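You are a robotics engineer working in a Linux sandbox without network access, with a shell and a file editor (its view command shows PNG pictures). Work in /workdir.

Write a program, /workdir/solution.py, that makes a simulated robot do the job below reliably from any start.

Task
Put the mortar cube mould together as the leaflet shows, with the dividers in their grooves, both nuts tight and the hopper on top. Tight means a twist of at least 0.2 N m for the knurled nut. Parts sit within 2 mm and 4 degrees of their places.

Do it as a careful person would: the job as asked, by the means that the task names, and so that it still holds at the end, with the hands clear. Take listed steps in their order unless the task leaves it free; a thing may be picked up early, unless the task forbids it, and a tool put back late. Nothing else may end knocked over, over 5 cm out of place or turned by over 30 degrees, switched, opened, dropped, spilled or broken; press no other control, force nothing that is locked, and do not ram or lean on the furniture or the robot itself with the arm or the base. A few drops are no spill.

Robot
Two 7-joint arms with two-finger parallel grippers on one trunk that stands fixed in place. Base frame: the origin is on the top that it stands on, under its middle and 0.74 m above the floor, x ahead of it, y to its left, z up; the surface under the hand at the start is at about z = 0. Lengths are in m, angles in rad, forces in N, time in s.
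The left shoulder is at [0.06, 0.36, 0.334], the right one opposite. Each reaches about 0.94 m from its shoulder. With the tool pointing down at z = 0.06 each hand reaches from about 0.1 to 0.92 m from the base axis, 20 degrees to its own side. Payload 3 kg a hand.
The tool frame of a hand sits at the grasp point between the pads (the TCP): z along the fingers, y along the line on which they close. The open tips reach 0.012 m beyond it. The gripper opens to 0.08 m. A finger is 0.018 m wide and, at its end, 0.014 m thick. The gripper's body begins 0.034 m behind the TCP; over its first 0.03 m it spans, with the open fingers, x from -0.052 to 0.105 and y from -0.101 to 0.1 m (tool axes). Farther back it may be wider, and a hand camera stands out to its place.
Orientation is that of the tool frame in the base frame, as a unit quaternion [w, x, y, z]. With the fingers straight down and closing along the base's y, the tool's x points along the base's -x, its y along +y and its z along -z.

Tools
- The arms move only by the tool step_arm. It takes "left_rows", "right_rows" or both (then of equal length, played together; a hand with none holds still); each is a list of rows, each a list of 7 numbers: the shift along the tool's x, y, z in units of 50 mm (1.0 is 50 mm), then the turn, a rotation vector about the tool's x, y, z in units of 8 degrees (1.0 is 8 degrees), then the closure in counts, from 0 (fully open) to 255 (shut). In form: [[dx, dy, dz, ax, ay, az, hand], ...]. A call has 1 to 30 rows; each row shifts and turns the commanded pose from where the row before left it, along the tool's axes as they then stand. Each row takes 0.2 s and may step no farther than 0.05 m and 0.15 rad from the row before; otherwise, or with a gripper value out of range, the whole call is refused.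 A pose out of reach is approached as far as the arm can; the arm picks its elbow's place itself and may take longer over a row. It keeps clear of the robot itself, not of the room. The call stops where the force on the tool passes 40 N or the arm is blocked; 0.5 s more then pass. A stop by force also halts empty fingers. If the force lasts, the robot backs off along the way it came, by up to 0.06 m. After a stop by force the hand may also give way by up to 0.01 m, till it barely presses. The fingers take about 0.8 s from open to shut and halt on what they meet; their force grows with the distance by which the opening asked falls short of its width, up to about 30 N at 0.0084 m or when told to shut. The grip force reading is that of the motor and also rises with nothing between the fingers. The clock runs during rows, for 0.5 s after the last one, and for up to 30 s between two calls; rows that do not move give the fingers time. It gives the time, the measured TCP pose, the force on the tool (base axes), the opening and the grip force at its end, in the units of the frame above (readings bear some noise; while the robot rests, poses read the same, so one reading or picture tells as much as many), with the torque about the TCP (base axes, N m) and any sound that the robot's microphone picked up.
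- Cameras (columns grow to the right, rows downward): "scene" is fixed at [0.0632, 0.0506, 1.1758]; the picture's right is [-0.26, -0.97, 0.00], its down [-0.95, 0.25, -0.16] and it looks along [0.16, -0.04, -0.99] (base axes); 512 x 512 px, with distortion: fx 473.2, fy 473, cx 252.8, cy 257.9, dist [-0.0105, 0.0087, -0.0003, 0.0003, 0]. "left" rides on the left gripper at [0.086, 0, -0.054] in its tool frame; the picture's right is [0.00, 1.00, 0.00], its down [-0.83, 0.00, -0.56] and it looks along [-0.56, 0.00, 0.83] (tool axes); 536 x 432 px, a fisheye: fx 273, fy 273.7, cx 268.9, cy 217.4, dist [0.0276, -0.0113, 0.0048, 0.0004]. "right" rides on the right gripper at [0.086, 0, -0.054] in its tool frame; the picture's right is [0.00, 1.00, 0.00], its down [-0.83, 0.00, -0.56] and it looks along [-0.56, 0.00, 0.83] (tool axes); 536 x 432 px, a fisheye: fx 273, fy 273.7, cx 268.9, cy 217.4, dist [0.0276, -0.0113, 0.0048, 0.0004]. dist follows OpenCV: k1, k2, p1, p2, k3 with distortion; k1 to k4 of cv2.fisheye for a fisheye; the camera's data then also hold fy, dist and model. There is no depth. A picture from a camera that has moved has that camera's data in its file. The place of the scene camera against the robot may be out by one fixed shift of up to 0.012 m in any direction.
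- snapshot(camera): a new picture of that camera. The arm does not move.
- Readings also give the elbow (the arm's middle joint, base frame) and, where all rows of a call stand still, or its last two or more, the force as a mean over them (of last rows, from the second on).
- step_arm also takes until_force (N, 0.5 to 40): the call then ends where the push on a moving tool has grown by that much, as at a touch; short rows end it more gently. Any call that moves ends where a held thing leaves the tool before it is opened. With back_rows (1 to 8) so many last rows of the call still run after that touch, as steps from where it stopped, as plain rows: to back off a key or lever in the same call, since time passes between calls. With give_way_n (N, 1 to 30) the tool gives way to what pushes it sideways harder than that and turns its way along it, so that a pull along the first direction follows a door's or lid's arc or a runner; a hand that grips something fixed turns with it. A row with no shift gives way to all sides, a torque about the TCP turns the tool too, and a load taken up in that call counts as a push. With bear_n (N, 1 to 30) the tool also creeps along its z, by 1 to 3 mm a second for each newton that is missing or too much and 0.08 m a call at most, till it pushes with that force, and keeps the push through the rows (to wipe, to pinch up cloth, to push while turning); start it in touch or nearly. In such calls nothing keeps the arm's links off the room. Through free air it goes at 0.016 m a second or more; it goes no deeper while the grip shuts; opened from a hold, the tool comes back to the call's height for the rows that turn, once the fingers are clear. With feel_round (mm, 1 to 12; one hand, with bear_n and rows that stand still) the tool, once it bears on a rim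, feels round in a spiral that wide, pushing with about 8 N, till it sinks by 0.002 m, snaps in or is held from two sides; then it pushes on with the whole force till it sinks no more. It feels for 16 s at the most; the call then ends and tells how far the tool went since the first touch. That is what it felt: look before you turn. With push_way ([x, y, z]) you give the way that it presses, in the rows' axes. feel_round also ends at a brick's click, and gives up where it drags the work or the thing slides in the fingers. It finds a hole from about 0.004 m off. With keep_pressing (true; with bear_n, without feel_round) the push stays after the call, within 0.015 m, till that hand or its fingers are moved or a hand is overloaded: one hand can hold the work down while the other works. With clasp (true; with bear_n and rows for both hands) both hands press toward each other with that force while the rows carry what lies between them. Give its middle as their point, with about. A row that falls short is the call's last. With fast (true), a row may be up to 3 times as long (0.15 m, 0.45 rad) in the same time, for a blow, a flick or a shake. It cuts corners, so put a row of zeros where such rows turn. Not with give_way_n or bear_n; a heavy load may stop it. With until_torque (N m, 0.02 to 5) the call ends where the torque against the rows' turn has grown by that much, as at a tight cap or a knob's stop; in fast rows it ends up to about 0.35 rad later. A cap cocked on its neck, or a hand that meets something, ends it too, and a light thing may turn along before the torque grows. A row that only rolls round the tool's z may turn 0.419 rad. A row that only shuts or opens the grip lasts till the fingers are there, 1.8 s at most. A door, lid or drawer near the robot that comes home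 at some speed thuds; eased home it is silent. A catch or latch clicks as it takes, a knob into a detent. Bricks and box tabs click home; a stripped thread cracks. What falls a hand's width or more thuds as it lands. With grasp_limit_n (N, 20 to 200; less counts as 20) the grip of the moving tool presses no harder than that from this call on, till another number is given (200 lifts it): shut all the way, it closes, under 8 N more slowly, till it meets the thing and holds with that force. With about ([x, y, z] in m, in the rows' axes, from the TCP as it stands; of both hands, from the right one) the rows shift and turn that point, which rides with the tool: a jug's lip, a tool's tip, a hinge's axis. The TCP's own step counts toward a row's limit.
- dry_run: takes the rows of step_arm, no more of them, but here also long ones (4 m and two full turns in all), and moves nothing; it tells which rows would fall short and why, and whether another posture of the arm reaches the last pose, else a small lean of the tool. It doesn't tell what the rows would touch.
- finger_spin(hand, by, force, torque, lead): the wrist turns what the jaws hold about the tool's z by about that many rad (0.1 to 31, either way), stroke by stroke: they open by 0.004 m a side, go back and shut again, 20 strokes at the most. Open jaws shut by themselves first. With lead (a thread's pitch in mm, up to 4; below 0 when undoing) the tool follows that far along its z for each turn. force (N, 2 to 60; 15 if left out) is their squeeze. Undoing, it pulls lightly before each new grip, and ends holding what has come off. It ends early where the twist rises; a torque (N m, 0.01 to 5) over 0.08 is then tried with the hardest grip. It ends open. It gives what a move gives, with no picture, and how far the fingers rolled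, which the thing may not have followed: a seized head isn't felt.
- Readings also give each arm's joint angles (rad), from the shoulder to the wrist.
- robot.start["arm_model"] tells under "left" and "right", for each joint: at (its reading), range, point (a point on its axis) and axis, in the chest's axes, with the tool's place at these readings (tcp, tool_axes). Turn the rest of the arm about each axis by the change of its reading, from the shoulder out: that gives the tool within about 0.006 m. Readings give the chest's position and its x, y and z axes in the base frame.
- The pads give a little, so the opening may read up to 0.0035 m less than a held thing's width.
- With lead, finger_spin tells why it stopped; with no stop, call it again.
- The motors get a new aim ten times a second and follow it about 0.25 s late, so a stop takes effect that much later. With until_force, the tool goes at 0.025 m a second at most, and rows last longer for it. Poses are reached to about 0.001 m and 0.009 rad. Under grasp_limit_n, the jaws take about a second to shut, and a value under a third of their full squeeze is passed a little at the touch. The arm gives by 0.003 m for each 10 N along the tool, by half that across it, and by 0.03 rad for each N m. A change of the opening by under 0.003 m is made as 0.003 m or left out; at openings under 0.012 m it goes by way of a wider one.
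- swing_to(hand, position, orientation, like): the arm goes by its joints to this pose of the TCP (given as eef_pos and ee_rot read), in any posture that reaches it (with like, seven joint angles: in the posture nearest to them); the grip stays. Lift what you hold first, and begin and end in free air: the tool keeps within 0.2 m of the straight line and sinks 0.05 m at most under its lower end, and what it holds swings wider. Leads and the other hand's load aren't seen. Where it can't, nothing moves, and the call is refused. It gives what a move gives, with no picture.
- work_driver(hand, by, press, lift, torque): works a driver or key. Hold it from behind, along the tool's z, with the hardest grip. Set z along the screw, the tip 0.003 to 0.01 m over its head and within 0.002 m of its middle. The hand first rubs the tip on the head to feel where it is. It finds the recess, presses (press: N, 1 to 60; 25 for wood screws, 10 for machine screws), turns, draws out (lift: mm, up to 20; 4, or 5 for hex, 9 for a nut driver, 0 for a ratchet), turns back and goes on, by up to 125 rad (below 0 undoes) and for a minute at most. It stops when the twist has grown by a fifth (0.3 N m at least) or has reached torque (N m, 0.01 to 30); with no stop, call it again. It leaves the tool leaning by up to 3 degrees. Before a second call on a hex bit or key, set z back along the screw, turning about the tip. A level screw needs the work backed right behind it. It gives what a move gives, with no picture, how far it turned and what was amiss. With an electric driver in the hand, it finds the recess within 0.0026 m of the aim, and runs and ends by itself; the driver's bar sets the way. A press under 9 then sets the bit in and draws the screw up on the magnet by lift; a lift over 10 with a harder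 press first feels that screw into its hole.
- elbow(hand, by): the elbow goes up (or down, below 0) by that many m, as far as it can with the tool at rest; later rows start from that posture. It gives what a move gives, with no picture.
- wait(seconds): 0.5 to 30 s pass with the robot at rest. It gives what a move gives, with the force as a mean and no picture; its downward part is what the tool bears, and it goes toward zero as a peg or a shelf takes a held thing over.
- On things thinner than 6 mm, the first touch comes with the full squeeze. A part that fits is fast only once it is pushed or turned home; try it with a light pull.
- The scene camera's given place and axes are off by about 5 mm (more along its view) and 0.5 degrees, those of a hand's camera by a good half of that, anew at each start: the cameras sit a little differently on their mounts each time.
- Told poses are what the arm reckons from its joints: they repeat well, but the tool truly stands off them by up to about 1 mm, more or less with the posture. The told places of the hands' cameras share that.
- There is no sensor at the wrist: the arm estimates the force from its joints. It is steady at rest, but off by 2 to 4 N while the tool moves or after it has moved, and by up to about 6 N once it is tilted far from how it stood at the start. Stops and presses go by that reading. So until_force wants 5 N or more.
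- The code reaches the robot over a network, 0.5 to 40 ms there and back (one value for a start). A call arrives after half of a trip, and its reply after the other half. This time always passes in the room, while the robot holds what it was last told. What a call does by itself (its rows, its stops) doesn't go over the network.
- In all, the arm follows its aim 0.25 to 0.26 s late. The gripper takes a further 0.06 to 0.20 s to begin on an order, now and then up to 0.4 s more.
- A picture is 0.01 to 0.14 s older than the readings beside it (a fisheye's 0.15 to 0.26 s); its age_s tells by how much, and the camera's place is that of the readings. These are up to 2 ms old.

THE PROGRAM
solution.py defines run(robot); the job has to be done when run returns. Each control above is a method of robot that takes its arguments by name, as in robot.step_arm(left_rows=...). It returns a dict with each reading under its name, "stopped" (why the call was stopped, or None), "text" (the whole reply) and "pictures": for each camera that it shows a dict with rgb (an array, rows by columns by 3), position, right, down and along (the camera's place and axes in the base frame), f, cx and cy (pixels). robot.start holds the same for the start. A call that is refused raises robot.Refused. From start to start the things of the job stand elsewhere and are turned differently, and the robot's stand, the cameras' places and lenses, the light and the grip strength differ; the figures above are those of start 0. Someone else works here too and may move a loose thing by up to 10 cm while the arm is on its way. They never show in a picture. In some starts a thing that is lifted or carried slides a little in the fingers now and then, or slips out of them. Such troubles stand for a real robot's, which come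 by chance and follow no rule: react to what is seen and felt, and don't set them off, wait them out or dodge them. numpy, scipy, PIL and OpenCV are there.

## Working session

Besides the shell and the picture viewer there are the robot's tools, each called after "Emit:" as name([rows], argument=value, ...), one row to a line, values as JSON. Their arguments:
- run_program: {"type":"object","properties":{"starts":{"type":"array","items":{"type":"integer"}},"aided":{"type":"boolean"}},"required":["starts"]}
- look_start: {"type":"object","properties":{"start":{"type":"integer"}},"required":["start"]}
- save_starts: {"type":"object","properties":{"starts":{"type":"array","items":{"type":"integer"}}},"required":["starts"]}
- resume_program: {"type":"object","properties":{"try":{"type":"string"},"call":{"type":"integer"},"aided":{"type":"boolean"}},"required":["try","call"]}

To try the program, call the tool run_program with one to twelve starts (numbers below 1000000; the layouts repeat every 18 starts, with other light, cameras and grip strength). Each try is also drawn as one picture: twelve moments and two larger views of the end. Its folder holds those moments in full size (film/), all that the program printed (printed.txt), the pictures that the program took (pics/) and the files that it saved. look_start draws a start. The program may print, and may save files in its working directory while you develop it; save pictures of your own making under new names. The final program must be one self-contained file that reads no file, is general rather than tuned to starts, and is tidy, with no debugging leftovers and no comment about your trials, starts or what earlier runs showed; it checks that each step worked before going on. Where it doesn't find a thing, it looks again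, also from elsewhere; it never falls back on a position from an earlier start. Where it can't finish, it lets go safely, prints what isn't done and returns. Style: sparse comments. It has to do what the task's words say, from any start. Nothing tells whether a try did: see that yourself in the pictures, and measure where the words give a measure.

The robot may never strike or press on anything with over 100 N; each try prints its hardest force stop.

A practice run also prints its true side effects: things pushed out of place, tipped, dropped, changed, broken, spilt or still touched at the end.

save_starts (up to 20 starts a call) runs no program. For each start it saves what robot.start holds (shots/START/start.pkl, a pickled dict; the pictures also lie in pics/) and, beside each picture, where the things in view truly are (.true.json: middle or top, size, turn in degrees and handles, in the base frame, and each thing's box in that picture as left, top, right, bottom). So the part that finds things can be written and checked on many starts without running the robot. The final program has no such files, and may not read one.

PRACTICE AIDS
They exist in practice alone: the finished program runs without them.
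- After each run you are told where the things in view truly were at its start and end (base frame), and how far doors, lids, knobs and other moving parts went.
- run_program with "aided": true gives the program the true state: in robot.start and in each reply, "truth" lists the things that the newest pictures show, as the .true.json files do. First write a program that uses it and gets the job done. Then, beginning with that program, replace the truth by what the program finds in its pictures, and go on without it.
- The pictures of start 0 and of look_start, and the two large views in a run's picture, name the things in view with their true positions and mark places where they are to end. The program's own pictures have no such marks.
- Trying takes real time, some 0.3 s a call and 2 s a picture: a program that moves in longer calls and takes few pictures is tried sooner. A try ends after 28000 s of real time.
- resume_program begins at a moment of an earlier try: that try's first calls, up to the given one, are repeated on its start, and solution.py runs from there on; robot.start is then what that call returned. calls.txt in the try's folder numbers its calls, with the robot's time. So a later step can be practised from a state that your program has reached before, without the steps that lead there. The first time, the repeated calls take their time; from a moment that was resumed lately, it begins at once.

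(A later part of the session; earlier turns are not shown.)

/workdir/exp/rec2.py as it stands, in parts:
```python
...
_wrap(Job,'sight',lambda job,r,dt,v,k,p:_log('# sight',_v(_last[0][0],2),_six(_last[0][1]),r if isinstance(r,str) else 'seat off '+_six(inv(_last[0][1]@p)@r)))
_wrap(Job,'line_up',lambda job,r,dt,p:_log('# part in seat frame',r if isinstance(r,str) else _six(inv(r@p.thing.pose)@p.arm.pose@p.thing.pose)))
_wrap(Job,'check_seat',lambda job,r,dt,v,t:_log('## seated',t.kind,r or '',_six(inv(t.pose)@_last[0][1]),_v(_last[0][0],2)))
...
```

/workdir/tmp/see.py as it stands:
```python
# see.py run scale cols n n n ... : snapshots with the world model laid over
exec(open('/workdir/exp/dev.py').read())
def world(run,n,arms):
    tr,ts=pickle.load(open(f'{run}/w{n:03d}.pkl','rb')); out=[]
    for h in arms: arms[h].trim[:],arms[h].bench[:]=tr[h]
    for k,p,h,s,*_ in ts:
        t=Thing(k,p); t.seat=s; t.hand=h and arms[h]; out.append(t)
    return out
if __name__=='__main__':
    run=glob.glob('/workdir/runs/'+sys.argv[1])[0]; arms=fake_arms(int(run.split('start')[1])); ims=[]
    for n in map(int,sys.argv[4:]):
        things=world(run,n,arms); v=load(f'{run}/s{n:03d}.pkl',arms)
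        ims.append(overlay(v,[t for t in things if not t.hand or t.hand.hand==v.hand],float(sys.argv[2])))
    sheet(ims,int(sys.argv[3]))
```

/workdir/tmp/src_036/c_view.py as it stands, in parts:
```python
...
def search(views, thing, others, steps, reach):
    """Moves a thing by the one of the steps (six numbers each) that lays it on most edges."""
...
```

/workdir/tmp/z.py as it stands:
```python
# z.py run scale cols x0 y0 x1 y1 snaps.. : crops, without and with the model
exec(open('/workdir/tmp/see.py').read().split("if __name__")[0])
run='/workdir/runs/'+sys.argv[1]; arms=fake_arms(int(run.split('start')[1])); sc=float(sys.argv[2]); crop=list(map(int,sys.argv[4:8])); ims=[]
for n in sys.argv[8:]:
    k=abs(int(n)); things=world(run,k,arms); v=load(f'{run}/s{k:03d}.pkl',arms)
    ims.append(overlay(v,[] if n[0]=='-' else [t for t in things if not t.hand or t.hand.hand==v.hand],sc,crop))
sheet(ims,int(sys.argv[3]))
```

```bash
cd /workdir && cat src/f_plan.py
```

```text
# ---------------------------------------------------------------- where and how to take hold

JAW_ROOM = np.array([21, 11]) * MM


class Grasp:
    """A tool pose in a part's frame. Fingers that close askew turn the part square to them."""

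    def __init__(self, cost, width, rest, x, y, tips, yaw, pitch, skew=0):
        a, s = pitch * DEG, skew * DEG
        z = tips + 12 * np.cos(a) + 9 * abs(np.sin(a))
        self.cost, self.width, self.skew = cost + (pitch / 22) ** 2 + abs(skew) / 8, width * MM, skew
        self.pose, self.held = (inv(rest) @ flat(x * MM, y * MM, z * MM, turn) @ DOWN @ pitched(a)
                                for turn in (yaw * DEG + s, yaw * DEG))
        self.jaws = (width / np.cos(s) + 18 * abs(np.tan(s))) * MM + JAW_ROOM


def along(*offsets):
    return [((x / 36) ** 2, x, 0, yaw) for x in {*offsets, *(-x for x in offsets)} for yaw in (0, 180)]


def by_cost(items):
    return sorted(items, key=lambda item: item.cost)


FETCH_PITCHES = (0, 10, -10, 20, -20, 26, -26, 32, -32, 45, 55, 65)


class Part:
    """How a kind of part is gripped and put in, in mm and degrees; mouth is the height at which it first touches.

    Grasps that are not steady enough to fit the part serve to fetch it out to a better place."""

    def __init__(self, kind, width, tips, mouth, places, pitches, more_places=(), twins=(0, 180), skews=(0,)):
        self.kind, self.mouth, self.rise = kind, mouth * MM, (mouth + 35) * MM
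        self.twins = [flat(0, 0, 0, yaw * DEG) for yaw in twins]
        self.grasps = by_cost(Grasp(cost, width, np.eye(4), x, y, tips, yaw, pitch)
                              for (cost, x, y, yaw), pitch in itertools.product(places, pitches))
        self.fetches = by_cost(Grasp(cost, width, np.eye(4), x, y, tips, yaw, pitch, skew) for (cost, x, y, yaw), pitch, skew
                               in itertools.product([*places, *more_places], FETCH_PITCHES, skews))

    def turns_left(self, pose):
        upright = pose[2, 2] > 0.7 or pose[2, 2] < -0.7 and self.kind in REVERSIBLE
        return 0 if upright else 1 if abs(pose[2, 0]) > 0.7 else 2

    def righting(self, pose):
        """Grasps for a part that is not upright, each with a cost and a way to stand it down.

        It gets a quarter turn about the closing line, onto its foot or else onto its end; failing that it is only carried."""
        rest = resting(self.kind, pose)
        boxes = np.sort(apply(rest, SHAPES[self.kind].bounds()), axis=1) / MM
        size = np.ptp(boxes, axis=(0, 1))
        quarter = 72 if self.kind == "nut" else 90
        options = []
        for yaw, pitch, turn in itertools.product((0, 90, 180, 270), (0, 15, -15, 26, -26, 38, -38, 45, -45),
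                                                  (0, quarter, -quarter)):
            axes = [1, 0] if yaw % 180 else [0, 1]
            length, width = size[axes]
            goal = frame(R=rot(flat(0, 0, 0, yaw * DEG)[:3, 1] * turn * DEG)) @ rest
            goal = grounded(self.kind, shifted(goal, -apply(goal, SHAPES[self.kind].middle())))
            if width > 56 or abs(pitch + turn) > 64 or turn and self.turns_left(goal) >= self.turns_left(rest):
                continue
            for offset in {0, *(side * max(length / 2 - inset, 0) for side in (1, -1) for inset in (1.5, 5, 14, 24))}:
                beside = np.maximum(boxes[:, 0, axes[0]] - offset, offset - boxes[:, 1, axes[0]])
                gripped, grazed = (boxes[beside < reach, :, axes[1]] for reach in (4, 15))
                x, y = np.array([offset, (gripped.min() + gripped.max()) / 2])[axes]
                for tips in {max(1.5, size[2] - depth) for depth in (20, 30) if len(gripped) == len(grazed)}:
                    grasp = Grasp(0, np.ptp(gripped), rest, x, y, tips, yaw, pitch)
                    shaky = (offset / 80) ** 2 + 3 / (length / 2 - abs(offset)) + (tips - max(1.5, size[2] - 30)) / 8
                    if lowest(hand_boxes(grasp.jaws[0]), np.array([rest, goal]) @ grasp.pose).min() > MM:
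                        slant = (pitch ** 2 + (pitch + turn) ** 2) / 50 ** 2
                        options.append((shaky + slant + 7 * self.turns_left(goal) + 3 * (not turn), grasp, goal))
        return sorted(options, key=lambda option: option[0])


ROUND = range(0, 360, 45)
SKEWS = (0, 25, -25, 45, -45)
PARTS = {part.kind: part for part in (
    Part("middle wall", 14, 22, STUD_TOP - PLATE, along(0, 24, 46), (0, 10, -10, 20, 32), along(64, 84, 98), skews=SKEWS),
    Part("side wall", 14, 20, DOWEL_TOP - PLATE, along(0, 24, 46), (0, 10, -10, 20, 32), along(64, 84, 98), (0,), SKEWS),
    Part("divider", 7.7, 24, WALL_HEIGHT, along(0), (0, 10, -10, 20, -20, 32, 42), along(12)),
    Part("clamp bar", 20, 9.8, STUD_TOP - PLATE - WALL_HEIGHT, along(0, 25), (0, 10, 20, 32), along(42, 58), skews=SKEWS),
    Part("nut", 26.4, 2.5, 11, [(0, 0, 0, yaw) for yaw in ROUND], (0, 20, 32),
         [(0.1, 0, 0, yaw + more) for yaw in ROUND for more in (15, 30)], ROUND),
    Part("hopper", 3, 14, 28, [(0, 0, y, yaw) for y in (48.5, -48.5) for yaw in (0, 180)], (0, 10, 20, -10)))}
# Pushes along x: with the shut fingers, or with one finger of the open hand.
PUSHES = by_cost(Grasp(6 * (yaw % 90 > 0) + abs(out) / 10, 2 * abs(out), np.eye(4), out * np.sin(yaw % 180 * DEG),
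                       -out * np.cos(yaw % 180 * DEG), 0, yaw, pitch)
                 for out, yaw, pitch in itertools.product((0, 38, -38), range(0, 360, 30), (0, 20, -20, -28, 32, 45, 55))
                 if not out or 50 < yaw % 180 < 130)
ROUND_NUT = 0.042
NUT_PROUD = 0.006


def seat(x, y, z, yaw=0):
    return flat(x * MM, y * MM, z * MM, yaw * DEG)


TOP = PLATE + WALL_HEIGHT
NUT_SEAT, PITCH = (TOP + 10) * MM, 1 * MM
TIGHT, TWIST_DOUBT = 0.2, 0.07
STEPS = [("middle wall", [seat(0, 0, PLATE)]),
         ("side wall", [seat(0, DOWEL_Y, PLATE, 180), seat(0, -DOWEL_Y, PLATE)]),
         ("divider", [seat(x, DOWEL_Y / 2, PLATE, 90) for x in GROOVES]),
         ("divider", [seat(x, -DOWEL_Y / 2, PLATE, 90) for x in GROOVES]),
         ("clamp bar", [seat(x, 0, TOP - 8, 90) for x in (STUD_X, -STUD_X)]),
         ("nut", [seat(x, 0, TOP + 10) for x in (STUD_X, -STUD_X)]),
         ("hopper", [seat(0, 0, TOP - 7)])]


def passing(path, step=0.015):
    return np.array([between(A, B, s) for A, B in zip(path, path[1:])
                     for s in np.linspace(0, 1, int(apart(A, B)[0] / step) + 2)])


def cramp(points):
    """How near points lie to the pedestals and the mast, or to what is behind them."""
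    near = sum(np.maximum(r - np.hypot(np.maximum(points[..., 0] - x, 0), points[..., 1] - y), 0) ** 1.5
               for x, y, r in ((0.05, 0.36, 0.33), (0.05, -0.36, 0.33), (0, 0, 0.2)))
    return near + 0.2 * np.maximum(0.3 - points[..., 0], 0)


class Reach:
    """How an arm gets to a tool pose at a part and away again: the cost, the opening, the way and the posture at its end."""

    def __init__(self, room, kind, pose):
        self.room, self.kind, self.pose = room, kind, pose
        self.own = Obstacles()
        self.own.add(SHAPES[kind].bounds(), pose, 0.001)
        self.cost = np.inf
        self.tool = self.opening = self.way = self.q = self.shift = None

    def put(self, grasp, rise):
        self.tool = self.pose @ grasp.held
        return self.weigh([(0, [(0, 0, rise)])], grasp.width + JAW_ROOM, (self.kind, inv(grasp.held)))

    def pick(self, grasp, limit):
        self.tool, load = self.pose @ grasp.pose, (self.kind, inv(grasp.held))
        if grasp.skew:
            turning = np.array([between(self.pose @ grasp.held, self.tool, s) for s in np.linspace(0, 1, 6)])
            if np.diff(np.minimum(self.room.load_gap(turning, load), 0.003)).min() < -MM / 2:
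                return self
        return self.weigh(self.exits(load), grasp.jaws, load, limit)

    def push(self, tool, opening, shift, limit):
        self.tool, self.shift = tool, shift
        beyond = [shifted(tool, shift + (0, 0, 0.046)), shifted(tool, shift)]
        return self.weigh(self.exits(None), [opening], None, limit, beyond)

    def exits(self, load):
        """Ways to free air as (cost, shifts), the plain one first. The first shift takes the fingers clear of the part."""
        lifts = np.outer(np.arange(0.01, 0.07, 0.002), unit((0, 0, 1) - self.tool[2, 1] * self.tool[:3, 1]))
        clear = self.own.to_boxes(finger_boxes(0), np.array([shifted(self.tool, lift) for lift in lifts])) > 0.005
        lift = lifts[np.argmax(clear) if load and clear.any() else 18]
        over = lift + (0, 0, max(0.046 - lift[2], 0.001))
        ways = [(0, [lift, over + (0, 0, 0.04)])]
        for length, a in itertools.product((0.06, 0.13, 0.2), np.radians((0, 30, -30, 60, -60, 90, -90))):
            out = over + (length * np.cos(a), length * np.sin(a), 0.003)
            ways.append((0.4 + 5 * length, [lift, over, out, out + (0, 0, 0.037)]))
        for cost, way in ways:
            gaps = self.room.load_gap(passing(self.path(way)), load) if load else [0]
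            if min(gaps) >= min(gaps[0] - 1.5 * MM, 0):
                yield cost, way

    def path(self, way):
        return [self.tool] + [shifted(self.tool, step) for step in way]

    def weigh(self, ways, openings, load, limit=np.inf, beyond=()):
        room, tool = self.room, self.tool
        distance = np.linalg.norm(tool[:2, 3] - room.arm.chain.shoulder[:2])
        if not 0.1 < distance < 0.93 or room.hand_gap(tool[None], openings[-1])[0] < 0:
            return self
        least = room.posture([tool], load)[0] + room.arm.misgiving(tool)
        for detour, way in ways if least < limit else ():
            if least + detour >= min(self.cost, limit):
                break
            path = [*beyond, *self.path(way)]
            tools = passing(path)
            body = self.own.to_boxes(HAND, passing(self.path(way))).min() + 0.004
            gaps = [min(room.hand_gap(tools, jaws).min(), body) for jaws in openings]
            costs = [0.3 * i + 150 * max(0.006 - gap, 0) if gap > 0 else np.inf for i, gap in enumerate(gaps)]
            strain, q = room.posture(path, load, room.arm.q) if np.isfinite(min(costs)) else (np.inf, None)
            if q is not None:
                hemmed = 250 * max(SWING_MARGIN - room.swing_gap(q[None], openings[0], load)[0], 0) * (len(way) > 1)
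                cost = min(costs) + strain + detour + hemmed + room.arm.misgiving(tool)
                if cost < self.cost:
                    self.cost, self.opening, self.way, self.q = cost, openings[np.argmin(costs)], way, q
        return self


class Sweep:
    """The longest stroke that the open hand can make round a nut, and the tool pose in its middle."""

    def __init__(self, room, tool, q):
        self.room, self.tool, self.q = room, tool, q
        ahead = self.free(-1, 5.25)
        back = self.free(1, 5.25 - ahead)
        self.stroke, self.middle = min(ahead + back, 3.9), spun(tool, (back - ahead) / 2)

    def free(self, way, most):
        q, chain = self.q, self.room.arm.chain
        for angle in np.arange(0.15, most + 0.01, 0.15):
            T, slack = spun(self.tool, way * angle), min(0.3, chain.slack(q).ravel()[6])
            q, ok = chain.follow(q, T)
            rolled = chain.slack(self.q - way * angle * chain.mirror[1])[6]
            stuck = not ok[0] or chain.slack(q)[0, 6] < slack or rolled < 0.05 or self.room.strain(q)[0] > 4
            if stuck or self.room.hand_gap(T[None], ROUND_NUT)[0] < 0:
                return angle - 0.15
        return most


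class Plan:
    """Which arm takes which thing how, and to which seat or else to which place on the bench."""

    def __init__(self, cost, arm, thing, grasp, pick, put, seat=None, place=None):
        self.cost, self.arm, self.thing, self.grasp = cost, arm, thing, grasp
        self.pick, self.put, self.seat, self.place = pick, put, seat, place


def pushed(level, contact, way, length, radius):
    """The poses that a thing takes while a point of it is pushed along; its friction acts at about the radius."""
    poses = [level]
    for _ in range(round(length / 0.005)):
        lever = np.cross((0, 0, 1), poses[-1][:3, :3] @ contact)
        turn = 0.005 * lever @ way / (radius ** 2 + lever @ lever)
        poses.append(shifted(spun(poses[-1], turn), 0.005 * way - turn * lever))
    return np.array(poses)


def shove_plan(job, thing, origin=None):
    """A push that slides a thing to where the hands have more room, never toward the robot.

    With an origin, the thing has to stay close to that pose."""
    rest = resting(thing.kind, thing.pose)
    level = levelled(thing.pose @ inv(rest), 0)
    half = np.ptp(apply(rest, thing.shape.extent()[0]), axis=0) / 2
    corners = np.c_[rectangle(*half[:2]), np.zeros(4)]
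    contacts = [flat(0, 0, 0, side * np.pi / 2) @ frame((-half[side % 2], offset, min(half[2] / 2, 5 * MM)))
                for side in range(4) for offset in {end * (half[1 - side % 2] - 0.005) for end in (0, 1, -1)}]
    if thing is job.base:
        contacts += [seat(x, y, PLATE + 3.5, yaw) for x, y in rectangle(STUD_X, DOWEL_Y) for yaw in range(0, 360, 30)]
    rooms, options, best = [job.room(arm, thing) for arm in job.arms], [], None
    for contact, length in itertools.product(contacts, (0.015, 0.03, 0.045, 0.06, 0.09)):
        way = (level @ contact)[:3, 0]
        poses = pushed(level, contact[:3, 3], way, length, 0.6 * np.hypot(*half[:2]))
        gaps = rooms[0].all.to_boxes(thing.shape.bounds(), poses @ rest)
        gain = (cramp(apply(level, corners)) - cramp(apply(poses[-1], corners))).mean() + (gaps[-1] - gaps[0]) / 6
        distance, angle = (0, 0) if origin is None else apart(origin, poses[-1] @ rest)
        free = gaps.min() >= min(gaps[0] - MM, 0.008 if thing is job.base else -0.003)
        if gain > 0.002 and free and way[0] > -0.3 and distance < 0.044 and angle < 22 * DEG:
            options.append((-300 * gain, level @ contact, length, poses[-1] @ rest))
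    for cost, contact, length, end in sorted(options, key=lambda option: option[0]):
        for grasp, room in itertools.product(PUSHES, rooms):
            limit = (best.cost if best else 8) - cost - grasp.cost / 4
            if limit < 0:
                break
            reach, tool = Reach(room, thing.kind, thing.pose), contact @ grasp.pose
            tools = np.array([shifted(tool, -back * MM * contact[:3, 0]) for back in range(0, 40, 2)])
            clear = reach.own.to_boxes(finger_boxes(grasp.width), tools) > 2 * MM
            if clear.any() and reach.push(tools[clear][0], grasp.width, (length + 0.005) * contact[:3, 0], limit).cost < limit:
                best = Plan(cost + grasp.cost / 4 + reach.cost, room.arm, thing, grasp, reach, None, place=end)
    return best


def workable(job):
    """Whether a hand can get at every seat of the base."""
    rooms = [Room(arm, [job.base] + job.all("leaflet"), other_q=PARK) for arm in job.arms]
    return all(any(Reach(room, kind, job.base.pose @ place).put(grasp, PARTS[kind].rise).cost < 4
                   for grasp in PARTS[kind].grasps for room in rooms) for kind, seats in STEPS for place in seats)


class Planner:
    """Chooses what to do next for one step of the leaflet."""

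    def __init__(self, job, kind, seats, only=None, away_from=(np.inf, np.inf)):
        self.job, self.kind, self.part, self.away_from = job, kind, PARTS[kind], away_from
        self.seats = [place @ twin for place in seats for twin in self.part.twins]
        loose = [only] if only else [t for t in job.all(kind) if t.seat is None]
        self.loose = [t for t in loose if t.hand] or [t for t in loose if t.astray][:1] or loose
        self.rooms = {(arm, thing): job.room(arm, thing) for arm in job.arms for thing in self.loose}
        self.puts = {}

    def put(self, arm, thing, grasp):
        """The best seat for a grasp, and the reach for it."""
        if (arm, grasp) not in self.puts:
            reaches = [Reach(self.rooms[arm, thing], self.kind, self.job.base.pose @ place).put(grasp, self.part.rise)
                       for place in self.seats]
            self.puts[arm, grasp] = min(zip(self.seats, reaches), key=lambda pair: pair[1].cost)
        return self.puts[arm, grasp]

    def direct(self, things, pose=None, limit=np.inf):
        best = None
        for grasp, thing, arm in itertools.product(self.part.grasps, things, self.job.arms):
            if grasp.cost + 0.3 > limit:
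                break
            if (arm, grasp) in self.puts and grasp.cost + self.puts[arm, grasp][1].cost > limit:
                continue
            pick = Reach(self.rooms[arm, thing], self.kind, thing.pose if pose is None else pose)
            pick.pick(grasp, limit - grasp.cost)
            if grasp.cost + pick.cost < limit:
                place, put = self.put(arm, thing, grasp)
                if grasp.cost + pick.cost + put.cost < limit:
                    limit = grasp.cost + pick.cost + put.cost
                    best = Plan(limit, arm, thing, grasp, pick, put, seat=place)
        return best

    def places(self, arm, thing, grasp, goal, near):
        """Free places on the bench, roomy and near ones first, where a grasp can stand the thing as goal says."""
        room = self.rooms[arm, thing]
        spots = np.array([flat(x, y, 0, yaw * DEG) for x in np.arange(0.16, 0.6, 0.04)
                          for y in np.arange(-0.64, 0.65, 0.04) for yaw in ROUND])
        tall = np.sort(apply(goal, SHAPES[self.kind].extent()), axis=1) * (1, 1, 3)
        spots = spots[np.linalg.norm(spots[:, :2, 3] - self.away_from, axis=1) > 0.3]
        spots = spots[room.all.to_boxes(tall, spots) > 0.022]
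        spots = spots[room.hand_gap(spots @ goal @ grasp.held, grasp.width + 0.02) > 0]
        xy = spots[:, :2, 3]
        turned = 1 - (spots @ goal @ grasp.held)[:, :3, 1] @ near[:3, 1]
        order = np.argsort(20 * cramp(xy) + np.linalg.norm(xy - near[:2, 3], axis=1) + 0.07 * turned)
        for place in spots[order[:300]] @ goal:
            put = Reach(room, self.kind, place).put(grasp, 0.06)
            if put.cost < 2.5:
                yield place, put

    def picks(self, thing, pose, limit=np.inf):
        """The best ways to take up a part that lies at the pose: (cost, arm, thing, grasp, goal, reach)."""
        picks = []
        options = ([(grasp.cost / 2, grasp, np.eye(4)) for grasp in self.part.fetches] if tilt_of(pose) < 0.8
                   else self.part.righting(pose))
        for (cost, grasp, goal), arm in itertools.product(options, self.job.arms):
            if cost > limit:
                break
            pick = Reach(self.rooms[arm, thing], self.kind, pose).pick(grasp, limit - cost)
            if cost + pick.cost < limit:
                picks.append((cost + pick.cost, arm, thing, grasp, goal, pick))
                limit = min(limit, cost + pick.cost + 1.5)
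        return picks

    def fetch(self, limit):
        """A plan that takes a part to a place from where it can be fitted, or that helps to right it."""
        picks = [pick for thing in self.loose for pick in self.picks(thing, thing.pose, limit - 3)]
        for cost, arm, thing, grasp, goal, pick in sorted(picks, key=lambda p: p[0])[:5]:
            left = self.part.turns_left(goal)
            for tries, (place, put) in enumerate(itertools.islice(self.places(arm, thing, grasp, goal, pick.tool), 12)):
                enough, there = 3 + tries ** 2 / 6, landed(self.kind, place)
                if (self.picks(thing, there, min(7 * left - 6 + enough, 7 * left + 2)) if left else
                        self.direct([thing], there, min(limit - cost, enough))):
                    return Plan(cost, arm, thing, grasp, pick, put, place=place)
        return None

    def onward(self, thing, to_seat):
        """A plan for a thing that is in the hand, as it lies there."""
        arm, grasp = thing.hand, copy.copy(self.part.grasps[0])
        grasp.held, grasp.width = inv(thing.pose), arm.opening
        if to_seat:
            place, put = self.put(arm, thing, grasp)
            if put.cost < 12:
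                return Plan(put.cost, arm, thing, grasp, None, put, seat=place)
        for goal in (np.eye(4), resting(self.kind, arm.pose @ thing.pose)):
            tool = goal @ grasp.held
            drop = max(MM - lowest(hand_boxes(grasp.width + JAW_ROOM[0]), tool[None])[0], 0)
            if tool[2, 2] < -0.4 and drop < 8 * MM:
                for place, put in self.places(arm, thing, grasp, raised(goal, drop), arm.pose):
                    return Plan(put.cost, arm, thing, grasp, None, put, place=place)
        return None

    def clearing(self, thing):
        """A plan that takes away a loose part that lies close to the thing."""
        edges = cKDTree(apply(thing.pose, thing.shape.points))
        gaps = {t: edges.query(apply(t.pose, t.shape.points))[0].min() for t in self.job.things
                if t.kind in PARTS and t.kind != "divider" and t.seat is None and t is not thing}
        for other in sorted(gaps, key=gaps.get):
            plan = gaps[other] < 0.1 and Planner(self.job, other.kind, dict(STEPS)[other.kind], other, thing.xy).fetch(np.inf)
            if plan:
                return plan
        return None

    def best(self):
        first = self.loose[0]
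        if first.hand:
            return self.onward(first, not first.astray) or self.onward(first, True)
        plan = self.direct([t for t in self.loose if tilt_of(t.pose) < 0.1])
        if plan and plan.cost < 7:
            return plan
        plan = self.fetch(plan.cost - 1 if plan else np.inf) or plan
        return plan or self.clearing(first) or shove_plan(self.job, first)
```

```bash
cd /workdir && cat > tmp/k7.py <<'E'
import sys,glob,re,collections
stat=collections.defaultdict(list)
for b in sys.argv[1:]:
  for r in sorted(glob.glob(f'runs/{b}_start*')):
    try: L=open(r+'/log.txt').read().split('\n')
    except: continue
    cur=None
    for l in L:
        m=re.match(r'## c(\d+) plan (.*?) (left|right) .* pitch (-?\d+) skew (\S+) seat',l)
        if m: cur=[m[2],int(m[4]),0,r,m[1]]
        elif l.startswith('## c') and ' plan ' in l: cur=None
        if cur and 'until_force=7' in l: cur[2]+=1
        if cur and (l.startswith('## seated') or 'TROUBLE' in l):
            if cur[2]: stat[cur[0],int(round(cur[1]/5)*5)].append((cur[2],l.startswith('## seated'),cur[3][5:],cur[4]))
            cur=None
for k in sorted(stat):
    v=stat[k]; print(k,len(v),[x for x in v if x[0]>1 or not x[1]])
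E
python tmp/k7.py 021 022 023 032 037
cat > tmp/h7.py <<'E'
import sys,glob,re,numpy as np
num=lambda s:np.array([float(x) for x in re.findall(r'-?\d+\.?\d*',s)])
for b in sys.argv[1:]:
  for r in sorted(glob.glob(f'runs/{b}_start*')):
    L=open(r+'/log.txt').read().split('\n')
    i=[k for k,l in enumerate(L) if l.startswith('## seated hopper')]
    if not i: continue
    i=i[-1]; j=max(k for k in range(i) if 'until_force=12' in L[k]); P=lambda l:num(re.search(r'p=\[(.*?)\]',l)[1]); F=lambda l:num(re.search(r'F=\[(.*?)\]',l)[1])
    s=max(k for k in range(j) if L[k].startswith('# sight')); yaw=np.radians(num(L[s])[7]); x=np.array([np.cos(yaw),np.sin(yaw),0])
    w=max(k for k in range(s) if ' wait ' in L[k]); off=num(L[s+1])[0]
    print(r[5:],'off at look %.1f at mouth %.1f at seat %.1f | seen %.1f'%(off,off+x@(P(L[j-1])-P(L[w])),off+x@(P(L[j])-P(L[w])),num(L[i])[0]),'Fz',F(L[j])[2])
E
python tmp/h7.py 023 032 037
```

```text
('clamp bar', 0) 75 [(2, True, '032_start27', '488'), (2, True, '032_start41', '499'), (4, True, '037_start114', '499')]
('clamp bar', 10) 12 [(2, True, '023_start67', '492')]
('clamp bar', 20) 1 []
('clamp bar', 30) 5 []
('divider', -20) 20 [(2, True, '021_start26', '338'), (6, False, '021_start38', '394'), (3, True, '021_start42', '466'), (2, True, '032_start56', '352'), (4, True, '032_start56', '386')]
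('divider', -10) 29 [(6, False, '021_start42', '319'), (3, True, '023_start59', '387'), (2, True, '032_start24', '585'), (2, True, '037_start120', '383')]
('divider', -5) 1 []
('divider', 0) 287 [(6, False, '021_start19', '219'), (3, True, '021_start38', '453'), (6, False, '021_start42', '380'), (2, True, '021_start43', '155'), (1, False, '021_start46', '314'), (6, True, '021_start46', '342'), (6, False, '021_start47', '216'), (2, True, '021_start53', '374'), (2, True, '023_start57', '213'), (3, False, '023_start59', '217'), (4, False, '023_start59', '256'), (5, True, '023_start64', '184'), (2, False, '023_start70', '212'), (1, False, '023_start70', '232'), (3, True, '023_start70', '316'), (3, False, '023_start70', '411'), (1, False, '023_start70', '447'), (4, True, '023_start70', '465'), (4, False, '023_start82', '188'), (2, True, '032_start27', '219'), (4, True, '032_start28', '297'), (2, True, '032_start41', '311'), (6, True, '032_start44', '280'), (4, False, '032_start44', '426'), (3, False, '032_start44', '466'), (4, True, '032_start51', '332'), (2, True, '032_start56', '225'), (2, True, '032_start94', '289'), (4, False, '037_start109', '312'), (8, True, '037_start111', '302'), (2, True, '037_start119', '186'), (4, True, '037_start120', '283'), (4, True, '037_start122', '282'), (2, True, '037_start124', '184'), (3, True, '037_start125', '310')]
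('divider', 5) 2 [(2, False, '032_start27', '351')]
('divider', 10) 30 [(1, False, '032_start27', '337'), (1, False, '032_start27', '369'), (8, False, '032_start51', '432'), (2, True, '037_start119', '412'), (2, True, '037_start121', '399')]
('divider', 20) 11 []
('divider', 30) 17 []
('divider', 40) 3 [(1, False, '037_start112', '482')]
('divider', 45) 1 [(8, False, '037_start112', '510')]
('hopper', 0) 45 []
('middle wall', -10) 6 [(6, False, '021_start42', '59')]
('middle wall', 0) 40 []
('middle wall', 10) 7 []
('middle wall', 20) 6 []
('nut', 0) 79 [(2, True, '021_start26', '495'), (2, True, '021_start33', '619'), (3, True, '021_start38', '555'), (2, True, '021_start42', '720'), (4, True, '021_start43', '624'), (3, True, '021_start47', '579'), (7, True, '023_start57', '550'), (2, True, '023_start57', '733'), (2, True, '023_start58', '548'), (2, True, '023_start59', '520'), (4, True, '023_start64', '668'), (2, True, '023_start71', '748'), (5, True, '032_start24', '836'), (6, True, '032_start27', '635'), (4, True, '032_start41', '536'), (3, True, '032_start44', '743'), (3, False, '032_start56', '684'), (8, False, '032_start56', '719')]
('nut', 20) 8 []
('nut', 30) 6 [(7, True, '023_start58', '665')]
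('side wall', -10) 21 []
('side wall', -5) 1 []
('side wall', 0) 55 []
('side wall', 10) 16 []
('side wall', 20) 22 []
023_start54 off at look -0.0 at mouth 0.1 at seat 0.3 | seen 0.2 Fz 5.2
023_start57 off at look -0.4 at mouth 0.0 at seat -0.1 | seen -0.1 Fz 4.3
023_start58 off at look -0.2 at mouth -0.2 at seat 0.3 | seen 0.2 Fz 3.5
023_start59 off at look -0.7 at mouth -1.3 at seat -2.5 | seen 1.2 Fz 3.9
023_start60 off at look -0.6 at mouth -0.7 at seat -0.3 | seen 0.0 Fz 6.7
023_start64 off at look 0.1 at mouth 0.0 at seat 0.1 | seen -0.2 Fz 0.9
023_start66 off at look -0.0 at mouth 0.1 at seat 0.4 | seen 0.6 Fz 5.9
023_start67 off at look -0.1 at mouth -0.1 at seat -0.2 | seen -0.1 Fz 8.7
023_start70 off at look 0.5 at mouth 0.1 at seat 0.2 | seen 0.1 Fz 5.7
023_start71 off at look -0.2 at mouth 0.1 at seat 0.1 | seen 0.2 Fz 6.2
023_start76 off at look 0.1 at mouth 0.4 at seat 0.1 | seen 0.3 Fz 3.4
023_start82 off at look 0.2 at mouth 0.0 at seat 0.8 | seen 0.4 Fz 1.1
032_start24 off at look -0.3 at mouth -0.3 at seat -0.2 | seen 0.0 Fz 2.8
032_start25 off at look 0.1 at mouth -0.2 at seat 0.6 | seen 0.2 Fz 3.2
032_start27 off at look -0.3 at mouth 0.2 at seat -0.1 | seen -0.4 Fz 5.0
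032_start28 off at look -0.7 at mouth -0.4 at seat -0.4 | seen -0.0 Fz 7.8
032_start30 off at look -0.3 at mouth -0.4 at seat -0.9 | seen -0.8 Fz 6.5
032_start35 off at look 0.4 at mouth 0.1 at seat -0.4 | seen 0.0 Fz 6.2
032_start41 off at look -0.7 at mouth -1.3 at seat -1.8 | seen 0.1 Fz 4.7
032_start44 off at look -0.2 at mouth 0.1 at seat -0.2 | seen -0.2 Fz 1.7
032_start51 off at look -0.1 at mouth -0.8 at seat -0.6 | seen 0.1 Fz 7.7
032_start55 off at look -0.4 at mouth -0.4 at seat 0.1 | seen -0.4 Fz 4.0
032_start94 off at look -0.1 at mouth 0.0 at seat -0.1 | seen 0.4 Fz 4.3
037_start108 off at look -0.2 at mouth -0.0 at seat 0.4 | seen 0.1 Fz 1.9
037_start109 off at look -0.8 at mouth -0.3 at seat 0.8 | seen 1.2 Fz 10.2
037_start110 off at look -0.2 at mouth 0.1 at seat -0.7 | seen 0.3 Fz 5.1
037_start111 off at look 0.5 at mouth 0.6 at seat 0.2 | seen 0.1 Fz 4.6
037_start112 off at look -0.9 at mouth -0.5 at seat 0.0 | seen 0.1 Fz 3.0
037_start114 off at look 0.2 at mouth 0.3 at seat -0.0 | seen -0.2 Fz 5.2
037_start119 off at look 0.0 at mouth -0.2 at seat -0.5 | seen 0.1 Fz 6.0
037_start120 off at look -0.3 at mouth -0.4 at seat 0.7 | seen 0.2 Fz 5.4
037_start121 off at look 0.0 at mouth 0.2 at seat -0.8 | seen 0.9 Fz 4.1
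037_start122 off at look 0.2 at mouth 0.0 at seat -0.1 | seen -0.1 Fz 9.5
037_start124 off at look 0.2 at mouth 0.5 at seat 0.5 | seen 0.1 Fz 3.5
037_start125 off at look -0.5 at mouth -0.3 at seat -0.6 | seen -0.3 Fz 3.4
```

```bash
cd /workdir && for a in "111 302" "120 283" "122 282" "125 310" "109 312" "114 499"; do set -- $a; echo "=== $a"; awk -v c="## c$2 plan" 'index($0,c)==1{on=1} on{print} on&&(/## seated/||/TROUBLE/){exit}' runs/037_start$1/log.txt | grep "feel\|part in\|force=7\|force=12\|seated\|sight" | sed -e 's/# sight.*seat off/   seat off/' -e 's/| stopped in/|/' | cut -c1-125 | tail -n +8 | paste -sd' ' | sed 's/# feel/\n/g' | sed -e 's/step_arm . n=[0-9]* until_force//g' -e 's/Tz=[-0-9.]* w=[0-9.]*//g' -e 's/# part in seat frame/part/' -e 's/c[0-9]* [0-9]*s//g' | cut -c1-290; done
```

```text
=== 111 302

 divider [-1.5 0.1 1.4][0.1 -0.8 -0.0] 0.96    seat off [0.0 -0.2 0.0][0.0 0.0 0.3] part [-0.1 -0.3 43.7][-0.3 -0.1 0.2]  =7 p=[476.2 119.7 90.9] F=[-0.3 1.8 3.1]  
 divider [-1.7 0.1 1.2][0.2 -0.7 -0.1] 0.96    seat off [-0.0 -0.2 0.0][0.0 -0.0 0.3] part [0.0 0.2 42.5][-0.3 -0.1 0.1]  =7 p=[476.5 119.3 90.9] F=[0.1 0.3 0.3]  | row 4 (right hand): touch 
 divider [-1.7 0.1 1.1][0.3 -0.7 -0.1] 0.96    seat off [0.0 -0.2 0.0][0.0 -0.0 0.1] part [-0.5 0.5 43.0][-0.2 -0.4 0.0]  =7 p=[474.9 119.8 90.9] F=[1.1 0.7 3.0]  
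 divider [-2.1 0.1 0.9][0.3 -0.7 -0.1] 0.96    seat off [0.0 -0.2 0.0][0.0 0.0 0.2] part [-1.4 0.5 43.1][-0.2 -0.2 -0.1]  =7 p=[475.6 119.7 90.7] F=[-0.1 -0.4 -1.2]  | row 4 (right hand): touch 
 divider [-1.6 0.3 0.9][0.3 -0.3 -0.1] 0.96    seat off [0.0 -0.2 0.0][0.0 0.0 0.1] part [0.6 0.3 43.1][0.0 0.2 -0.0]  =7 p=[476.6 119.6 90.8] F=[-2.0 -0.1 2.2]  
 divider [-1.6 0.3 1.0][0.4 -0.2 -0.1] 0.95    seat off [0.0 -0.2 0.0][0.0 0.0 0.2] part [-0.7 -0.6 43.2][0.1 0.3 -0.1]  =7 p=[476.4 120.3 90.7] F=[-1.0 -0.5 -0.1]  | row 4 (right hand): touch 
 divider [-1.8 0.7 0.7][0.4 -0.2 -0.0] 0.97    seat off [0.0 -0.2 0.0][-0.0 -0.0 0.2] part [-0.2 1.3 42.5][0.1 0.0 -0.2]  =7 p=[474.4 118.8 90.9] F=[-1.2 -1.3 3.5]  
 divider [-1.6 0.9 0.7][0.3 -0.2 0.0] 0.96    seat off [0.1 -0.2 0.0][0.0 -0.0 0.2] part [-2.6 -0.0 42.3][0.2 -0.0 -0.2]  =7 p=[478.6 118.6 88.3] F=[0.5 2.0 -0.4]   =12 p=[478.8 119.1 51.2] F=[-3.6 1.3 1.7]     seat off [0.0 0.0 0.0][0.0 0.0 0.0] ## seated divider  [0.4 -0.6 0.2][-0.4 0.0 
=== 120 283

 divider [-1.4 -0.3 1.1][-0.1 -0.1 -0.1] 0.95    seat off [0.2 -0.2 0.0][0.0 0.0 0.1] part [0.5 -0.1 43.1][-0.1 -0.3 0.2]  =7 p=[370.5 150.0 90.7] F=[-0.3 0.9 0.8]  | row 4 (left hand): touch 
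 divider [-1.4 -0.3 1.2][-0.0 -0.1 -0.2] 0.96    seat off [-0.0 -0.1 0.0][0.0 -0.0 -0.0] part [0.2 -0.3 42.8][0.0 0.2 0.0]  =7 p=[370.4 151.0 90.3] F=[-0.1 -0.4 0.0]  | row 4 (left hand): touch 
 divider [-1.2 -0.3 1.4][0.0 -0.2 -0.3] 0.94    seat off [-0.0 -0.1 0.0][-0.0 0.0 -0.0] part [-0.8 0.4 43.0][-0.1 0.2 0.1]  =7 p=[371.5 150.0 91.2] F=[0.4 0.3 0.7]  | row 4 (left hand): touch 
 divider [-1.5 -0.3 1.1][0.1 -0.2 -0.3] 0.89    seat off [-0.0 -0.1 0.0][0.0 0.0 0.0] part [-0.4 0.6 43.0][0.2 -0.3 -0.4]  =7 p=[369.5 150.7 87.9] F=[2.0 1.3 -0.8]   =12 p=[369.9 150.4 51.3] F=[0.4 1.1 3.3]     seat off [0.0 0.0 0.0][0.0 0.0 0.0] ## seated divider  [0.2 0.4 0.1][-0.1 0.0 -
=== 122 282

 divider [-1.7 0.7 1.9][0.1 0.1 -0.1] 0.97    seat off [0.3 -0.1 -0.0][-0.0 -0.0 0.1] part [0.2 0.7 43.0][-0.1 0.3 0.0]  =7 p=[370.7 47.3 91.7] F=[-1.2 0.7 7.1]  
 divider [-2.0 1.1 1.7][0.1 0.2 -0.1] 0.88    seat off [0.3 -0.1 0.0][-0.0 -0.0 0.1] part [0.3 0.1 43.2][0.2 -0.1 0.1]  =7 p=[371.5 47.5 91.3] F=[0.2 -0.4 -0.1]  | row 4 (left hand): touch 
 divider [-2.1 0.6 1.7][0.1 0.2 -0.1] 0.70    seat off [0.4 0.0 0.0][-0.0 0.0 0.2] part [0.9 -0.4 43.4][-0.0 -0.2 0.1]  =7 p=[370.8 47.4 91.2] F=[0.0 0.1 -0.1]  | row 4 (left hand): touch 
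 divider [-0.4 0.8 0.5][0.1 0.5 -0.2] 0.98    seat off [0.1 -0.0 0.0][-0.0 0.0 0.2] part [-3.0 -0.6 43.6][-0.6 0.6 0.1]  =7 p=[367.7 48.6 88.5] F=[1.8 -1.7 -0.4]   =12 p=[368.8 48.2 51.6] F=[-0.6 -0.5 3.1]     seat off [0.0 0.0 0.0][0.0 0.0 0.0] ## seated divider  [-0.4 -0.5 0.2][0.1 -0.2 
=== 125 310

 divider [-0.4 0.1 0.5][0.1 0.3 -0.1] 0.95    seat off [0.0 -0.1 0.0][-0.0 -0.0 0.2] part [-0.9 0.2 43.0][0.1 0.3 0.3]  =7 p=[397.5 -237.8 91.0] F=[-0.3 1.5 1.8]  
 divider [-0.7 0.2 0.5][0.2 0.4 -0.1] 0.96    seat off [0.0 -0.1 0.0][-0.0 0.0 0.1] part [-0.3 0.8 42.3][0.0 0.5 0.5]  =7 p=[397.4 -237.2 90.1] F=[1.1 0.8 -1.7]  | row 4 (left hand): touch 
 divider [-0.8 0.1 0.6][0.2 0.5 -0.1] 0.94    seat off [-0.0 -0.0 -0.0][0.0 -0.0 0.1] part [0.2 0.3 43.4][0.1 0.2 0.0]  =7 p=[397.6 -236.9 89.1] F=[-1.5 2.1 0.6]   =12 p=[397.3 -237.3 51.4] F=[-2.8 1.4 2.0]     seat off [0.0 0.0 0.0][0.0 0.0 0.0] ## seated divider  [-0.1 0.4 0.1][-0.1 -0.1
=== 109 312

 divider [-0.9 0.4 -0.2][-0.1 -0.6 0.0] 0.99    seat off [0.4 -0.1 0.0][-0.0 -0.0 0.1] part [-0.5 -0.3 43.0][0.2 -0.4 -0.1]  =7 p=[381.0 -67.4 90.0] F=[0.6 -1.6 3.7]  | row 4 (right hand): touch 
 divider [-0.7 0.6 -0.1][-0.2 -0.5 0.0] 0.99    seat off [0.3 -0.2 0.0][-0.0 -0.0 0.1] part [-0.3 -0.6 43.0][-0.2 0.0 -0.1]  =7 p=[380.7 -67.5 90.2] F=[0.5 -1.4 2.9]  | row 4 (right hand): touch 
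 divider [-0.9 0.5 -0.2][-0.2 -0.3 0.0] 0.98    seat off [0.4 -0.1 0.0][-0.0 0.0 0.3] part [0.6 -0.5 42.5][-0.3 0.1 -0.3]  =7 p=[380.6 -67.8 89.9] F=[-1.3 0.0 3.2]  | row 4 (right hand): touch  =12 p=[380.8 -67.7 88.3] F=[-0.4 0.5 0.3]  | row 3 (right hand): touch 
 divider [0.4 0.5 0.3][-0.2 0.0 -0.0] 0.68    seat off [0.5 -0.1 0.0][-0.0 -0.0 0.1] part [-3.3 0.3 43.8][-0.0 0.4 0.2]  =7 p=[383.5 -66.9 88.2] F=[-0.6 -1.2 1.8]   =12 p=[383.4 -66.8 86.1] F=[0.0 -1.4 2.4]  | row 3 (right hand): touch 
 divider [-1.4 0.4 -1.3][-0.1 11.2 -0.1] 0.98 part Slid('the divider has slid in the fingers')
=== 114 499

 clamp bar [0.2 -0.1 0.1][0.0 0.2 0.3] 0.72    seat off [0.0 0.0 0.0][0.0 0.0 0.0] part [-0.0 0.3 23.9][0.1 -0.2 -0.1]  =7 p=[346.7 188.4 90.2] F=[0.2 1.1 -3.4]  | row 4 (right hand): touch 
 clamp bar [-0.0 -0.2 0.1][0.0 0.2 0.3] 0.98    seat off [0.0 0.0 0.0][0.0 0.0 0.0] part [-0.1 -0.1 24.2][0.0 -0.1 -0.2]  =7 p=[346.5 188.0 89.4] F=[0.5 2.7 -2.8]  | row 4 (right hand): touch 
 clamp bar [0.3 -0.2 0.0][0.0 -0.1 0.3] 0.92    seat off [0.0 0.0 0.0][0.0 0.0 0.0] part [0.4 -0.2 24.6][-0.2 0.7 0.3]  =7 p=[345.7 188.2 89.6] F=[1.9 1.2 -0.9]  | row 4 (right hand): touch 
 clamp bar [0.1 -0.2 0.2][0.0 -0.1 0.2] 0.97    seat off [0.0 0.0 0.0][0.0 0.0 0.0] part [1.3 -0.2 24.4][0.1 -0.4 -0.1]  =7 p=[346.9 188.3 86.1] F=[-0.6 -0.8 0.6]   =12 p=[346.6 187.9 69.2] F=[-2.5 -6.7 5.0]     seat off [0.0 0.0 0.0][0.0 0.0 0.0] ## seated clamp bar  [0.1 -0.1 0.4][0.1 -0
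```

```bash
cd /workdir && for a in "111 302" "120 283" "122 282" "111 275"; do set -- $a; echo "=== $a"; awk -v c="## c$2 plan" 'index($0,c)==1{on=1} on{print} on&&(/## seated/||/TROUBLE/){exit}' runs/037_start$1/log.txt | grep "feel\|snap" | paste -sd' ' | sed 's/snap/\n/g' | cut -c1-100; done; grep -h "# feel divider" runs/037_start*/log.txt | sed 's/[][]/ /g' | awk '{x=int(($4+5)*2+0.5)/2-5; n[x]++} END{for(k in n) print k,n[k]}' | sort -n
```

```text
=== 111 302

 s081 right 
 s082 right 
 s083 right 
 s084 right # feel divider [-1.9 0.2 1.4][0.0 -0.7 -0.0] 0.95 
 s085 right # feel divider [-1.7 0.5 1.4][0.0 -0.8 0.0] 1.00 
 s086 right # feel divider [-1.8 0.2 1.2][0.1 -0.8 -0.0] 0.96 
 s087 right # feel divider [-1.5 0.1 1.4][0.1 -0.8 -0.0] 0.96 
 s088 right # feel divider [-1.7 0.1 1.2][0.2 -0.7 -0.1] 0.96 
 s089 right # feel divider [-1.7 0.1 1.1][0.3 -0.7 -0.1] 0.96 
 s090 right # feel divider [-2.1 0.1 0.9][0.3 -0.7 -0.1] 0.96 
 s091 right # feel divider [-1.6 0.3 0.9][0.3 -0.3 -0.1] 0.96 
 s092 right # feel divider [-1.6 0.3 1.0][0.4 -0.2 -0.1] 0.95 
 s093 right # feel divider [-1.8 0.7 0.7][0.4 -0.2 -0.0] 0.97 
 s094 right # feel divider [-1.6 0.9 0.7][0.3 -0.2 0.0] 0.96 
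 s095 right
=== 120 283

 s073 left 
 s074 left 
 s075 left 
 s076 left # feel divider [-1.5 -0.2 0.5][-0.0 -0.2 -0.1] 0.61 
 s077 left # feel divider [-1.0 0.1 1.0][-0.0 -0.1 -0.0] 0.98 
 s078 left # feel divider [-1.2 0.0 1.0][-0.1 -0.1 -0.0] 0.96 
 s079 left # feel divider [-1.4 -0.3 1.1][-0.1 -0.1 -0.1] 0.95 
 s080 left # feel divider [-1.4 -0.3 1.2][-0.0 -0.1 -0.2] 0.96 
 s081 left # feel divider [-1.2 -0.3 1.4][0.0 -0.2 -0.3] 0.94 
 s082 left # feel divider [-1.5 -0.3 1.1][0.1 -0.2 -0.3] 0.89 
 s083 left
=== 122 282

 s073 left 
 s074 left 
 s075 left 
 s076 left # feel divider [-1.1 0.2 0.6][0.1 -0.1 -0.0] 0.95 
 s077 left # feel divider [-1.2 0.7 0.6][0.1 -0.0 0.0] 0.51 
 s078 left # feel divider [-1.7 0.9 1.9][0.1 0.1 -0.0] 0.97 
 s079 left # feel divider [-1.7 0.7 1.9][0.1 0.1 -0.1] 0.97 
 s080 left # feel divider [-2.0 1.1 1.7][0.1 0.2 -0.1] 0.88 
 s081 left # feel divider [-2.1 0.6 1.7][0.1 0.2 -0.1] 0.70 
 s082 left # feel divider [-0.4 0.8 0.5][0.1 0.5 -0.2] 0.98 
 s083 left
=== 111 275

-4.5 1
-4 2
-3.5 1
-3 4
-2.5 5
-2 13
-1.5 47
-1 111
-0.5 119
0 86
0.5 41
1 10
1.5 1
2 4
3 2
4 2
```

```bash
cd /workdir && export OMP_NUM_THREADS=1 && python tmp/z.py 037_start111 5 6 243 250 293 432 83 -84 84 -86 86 87 && cat exp/dev.py
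```

```text
import pickle,glob,sys,os,time
def _src(*fs):
    for f in fs: exec(compile(open('/workdir/'+f).read(),f,'exec'),globals())
_src(*[f[len('/workdir/'):] for f in sorted(glob.glob('/workdir/src/*.py'))])
np.set_printoptions(suppress=True,linewidth=200,precision=2)
def tool_of(rd,h):
    q=rd[h+'_ee_rot']; return frame(rd[h+'_eef_pos'],Rotation.from_quat([*q[1:],q[0]]).as_matrix())
class Fake:
    class Refused(Exception): pass
    def __init__(s,n=0): s.start=pickle.load(open(f'/workdir/shots/{n%18}/start.pkl','rb'))
def fake_arms(n=0,robot=None):
    robot=robot or Fake(n); rd=dict(robot.start); arms={h:Arm(robot,rd,h) for h in HANDS}
    arms['left'].other,arms['right'].other=arms['right'],arms['left']; return arms
def load(f,arms):
    p=pickle.load(open(f,'rb')); h=p['cam']; a=arms[h]; a.readings.update(p['read'])
    a.robot.wait=lambda seconds:{}
    a.robot.snapshot=lambda camera:{'pictures':{h:p}}
    v=a.look(); v.name=os.path.basename(f); v.hand=h; v.truth=p.get('truth'); v.read=p['read']; return v
def overlay(v,things,sc=2,crop=None,others=None):
    im=v.rgb.astype(np.uint8)[...,::-1].copy(); im[v.free==0]//=2
    im=cv2.resize(im,None,fx=sc,fy=sc,interpolation=cv2.INTER_CUBIC)
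    for t in things:
        e=Edges(v,t,others or things,2.5)
        if not len(e): continue
        at,hh=e.peaks(); ok=((np.abs(at)<1)&(hh>1.3*EDGE_FLOOR)).any(1)
        for uv,o in zip(e.uv,ok):
            cv2.circle(im,tuple(np.rint(((uv+.5)*sc-.5)*4).astype(int)),2 if sc<2 else 3,(0,255,0) if o else (255,0,255),-1,cv2.LINE_AA,2)
    if crop: im=im[int(crop[1]*sc):int(crop[3]*sc),int(crop[0]*sc):int(crop[2]*sc)]
    return im[::-1,::-1]
def sheet(ims,cols,out='/workdir/tmp/m.png'):
    H=max(i.shape[0] for i in ims);W=max(i.shape[1] for i in ims)
    ims=[cv2.copyMakeBorder(np.ascontiguousarray(i),0,H-i.shape[0],0,W-i.shape[1],0) for i in ims]
    while len(ims)%cols: ims.append(np.zeros_like(ims[0]))
    cv2.imwrite(out,np.vstack([np.hstack(ims[r:r+cols]) for r in range(0,len(ims),cols)]))
import json
KIND={'mould base':'base','mould middle wall':'middle wall','mould side wall':'side wall','mould divider':'divider','clamp bar':'clamp bar','filling hopper':'hopper','knurled nut':'nut'}
def things_from(lst):
    out={}
    for t in lst:
        k=KIND[t['name']]; yaw=t['yaw']+(90 if k in('divider','clamp bar') else 0)
        out[(k,tuple(t['centre']))]=Thing(k,flat(*t['centre'][:2],t['foot_top_z'][0],yaw*DEG))
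    return list(out.values())
def truth_of(n):
    return things_from([t for c in ('scene','left','right') for t in json.load(open(f'/workdir/shots/{n%18}/pics/000_{c}.true.json'))['things']])
def rundir(n): return f'/workdir/runs/00{5 if n<6 else 6}_start{n}'
def views_of(n):
    arms=fake_arms(n); return [load(f,arms) for f in sorted(glob.glob(rundir(n)+'/s*.pkl'))]
```

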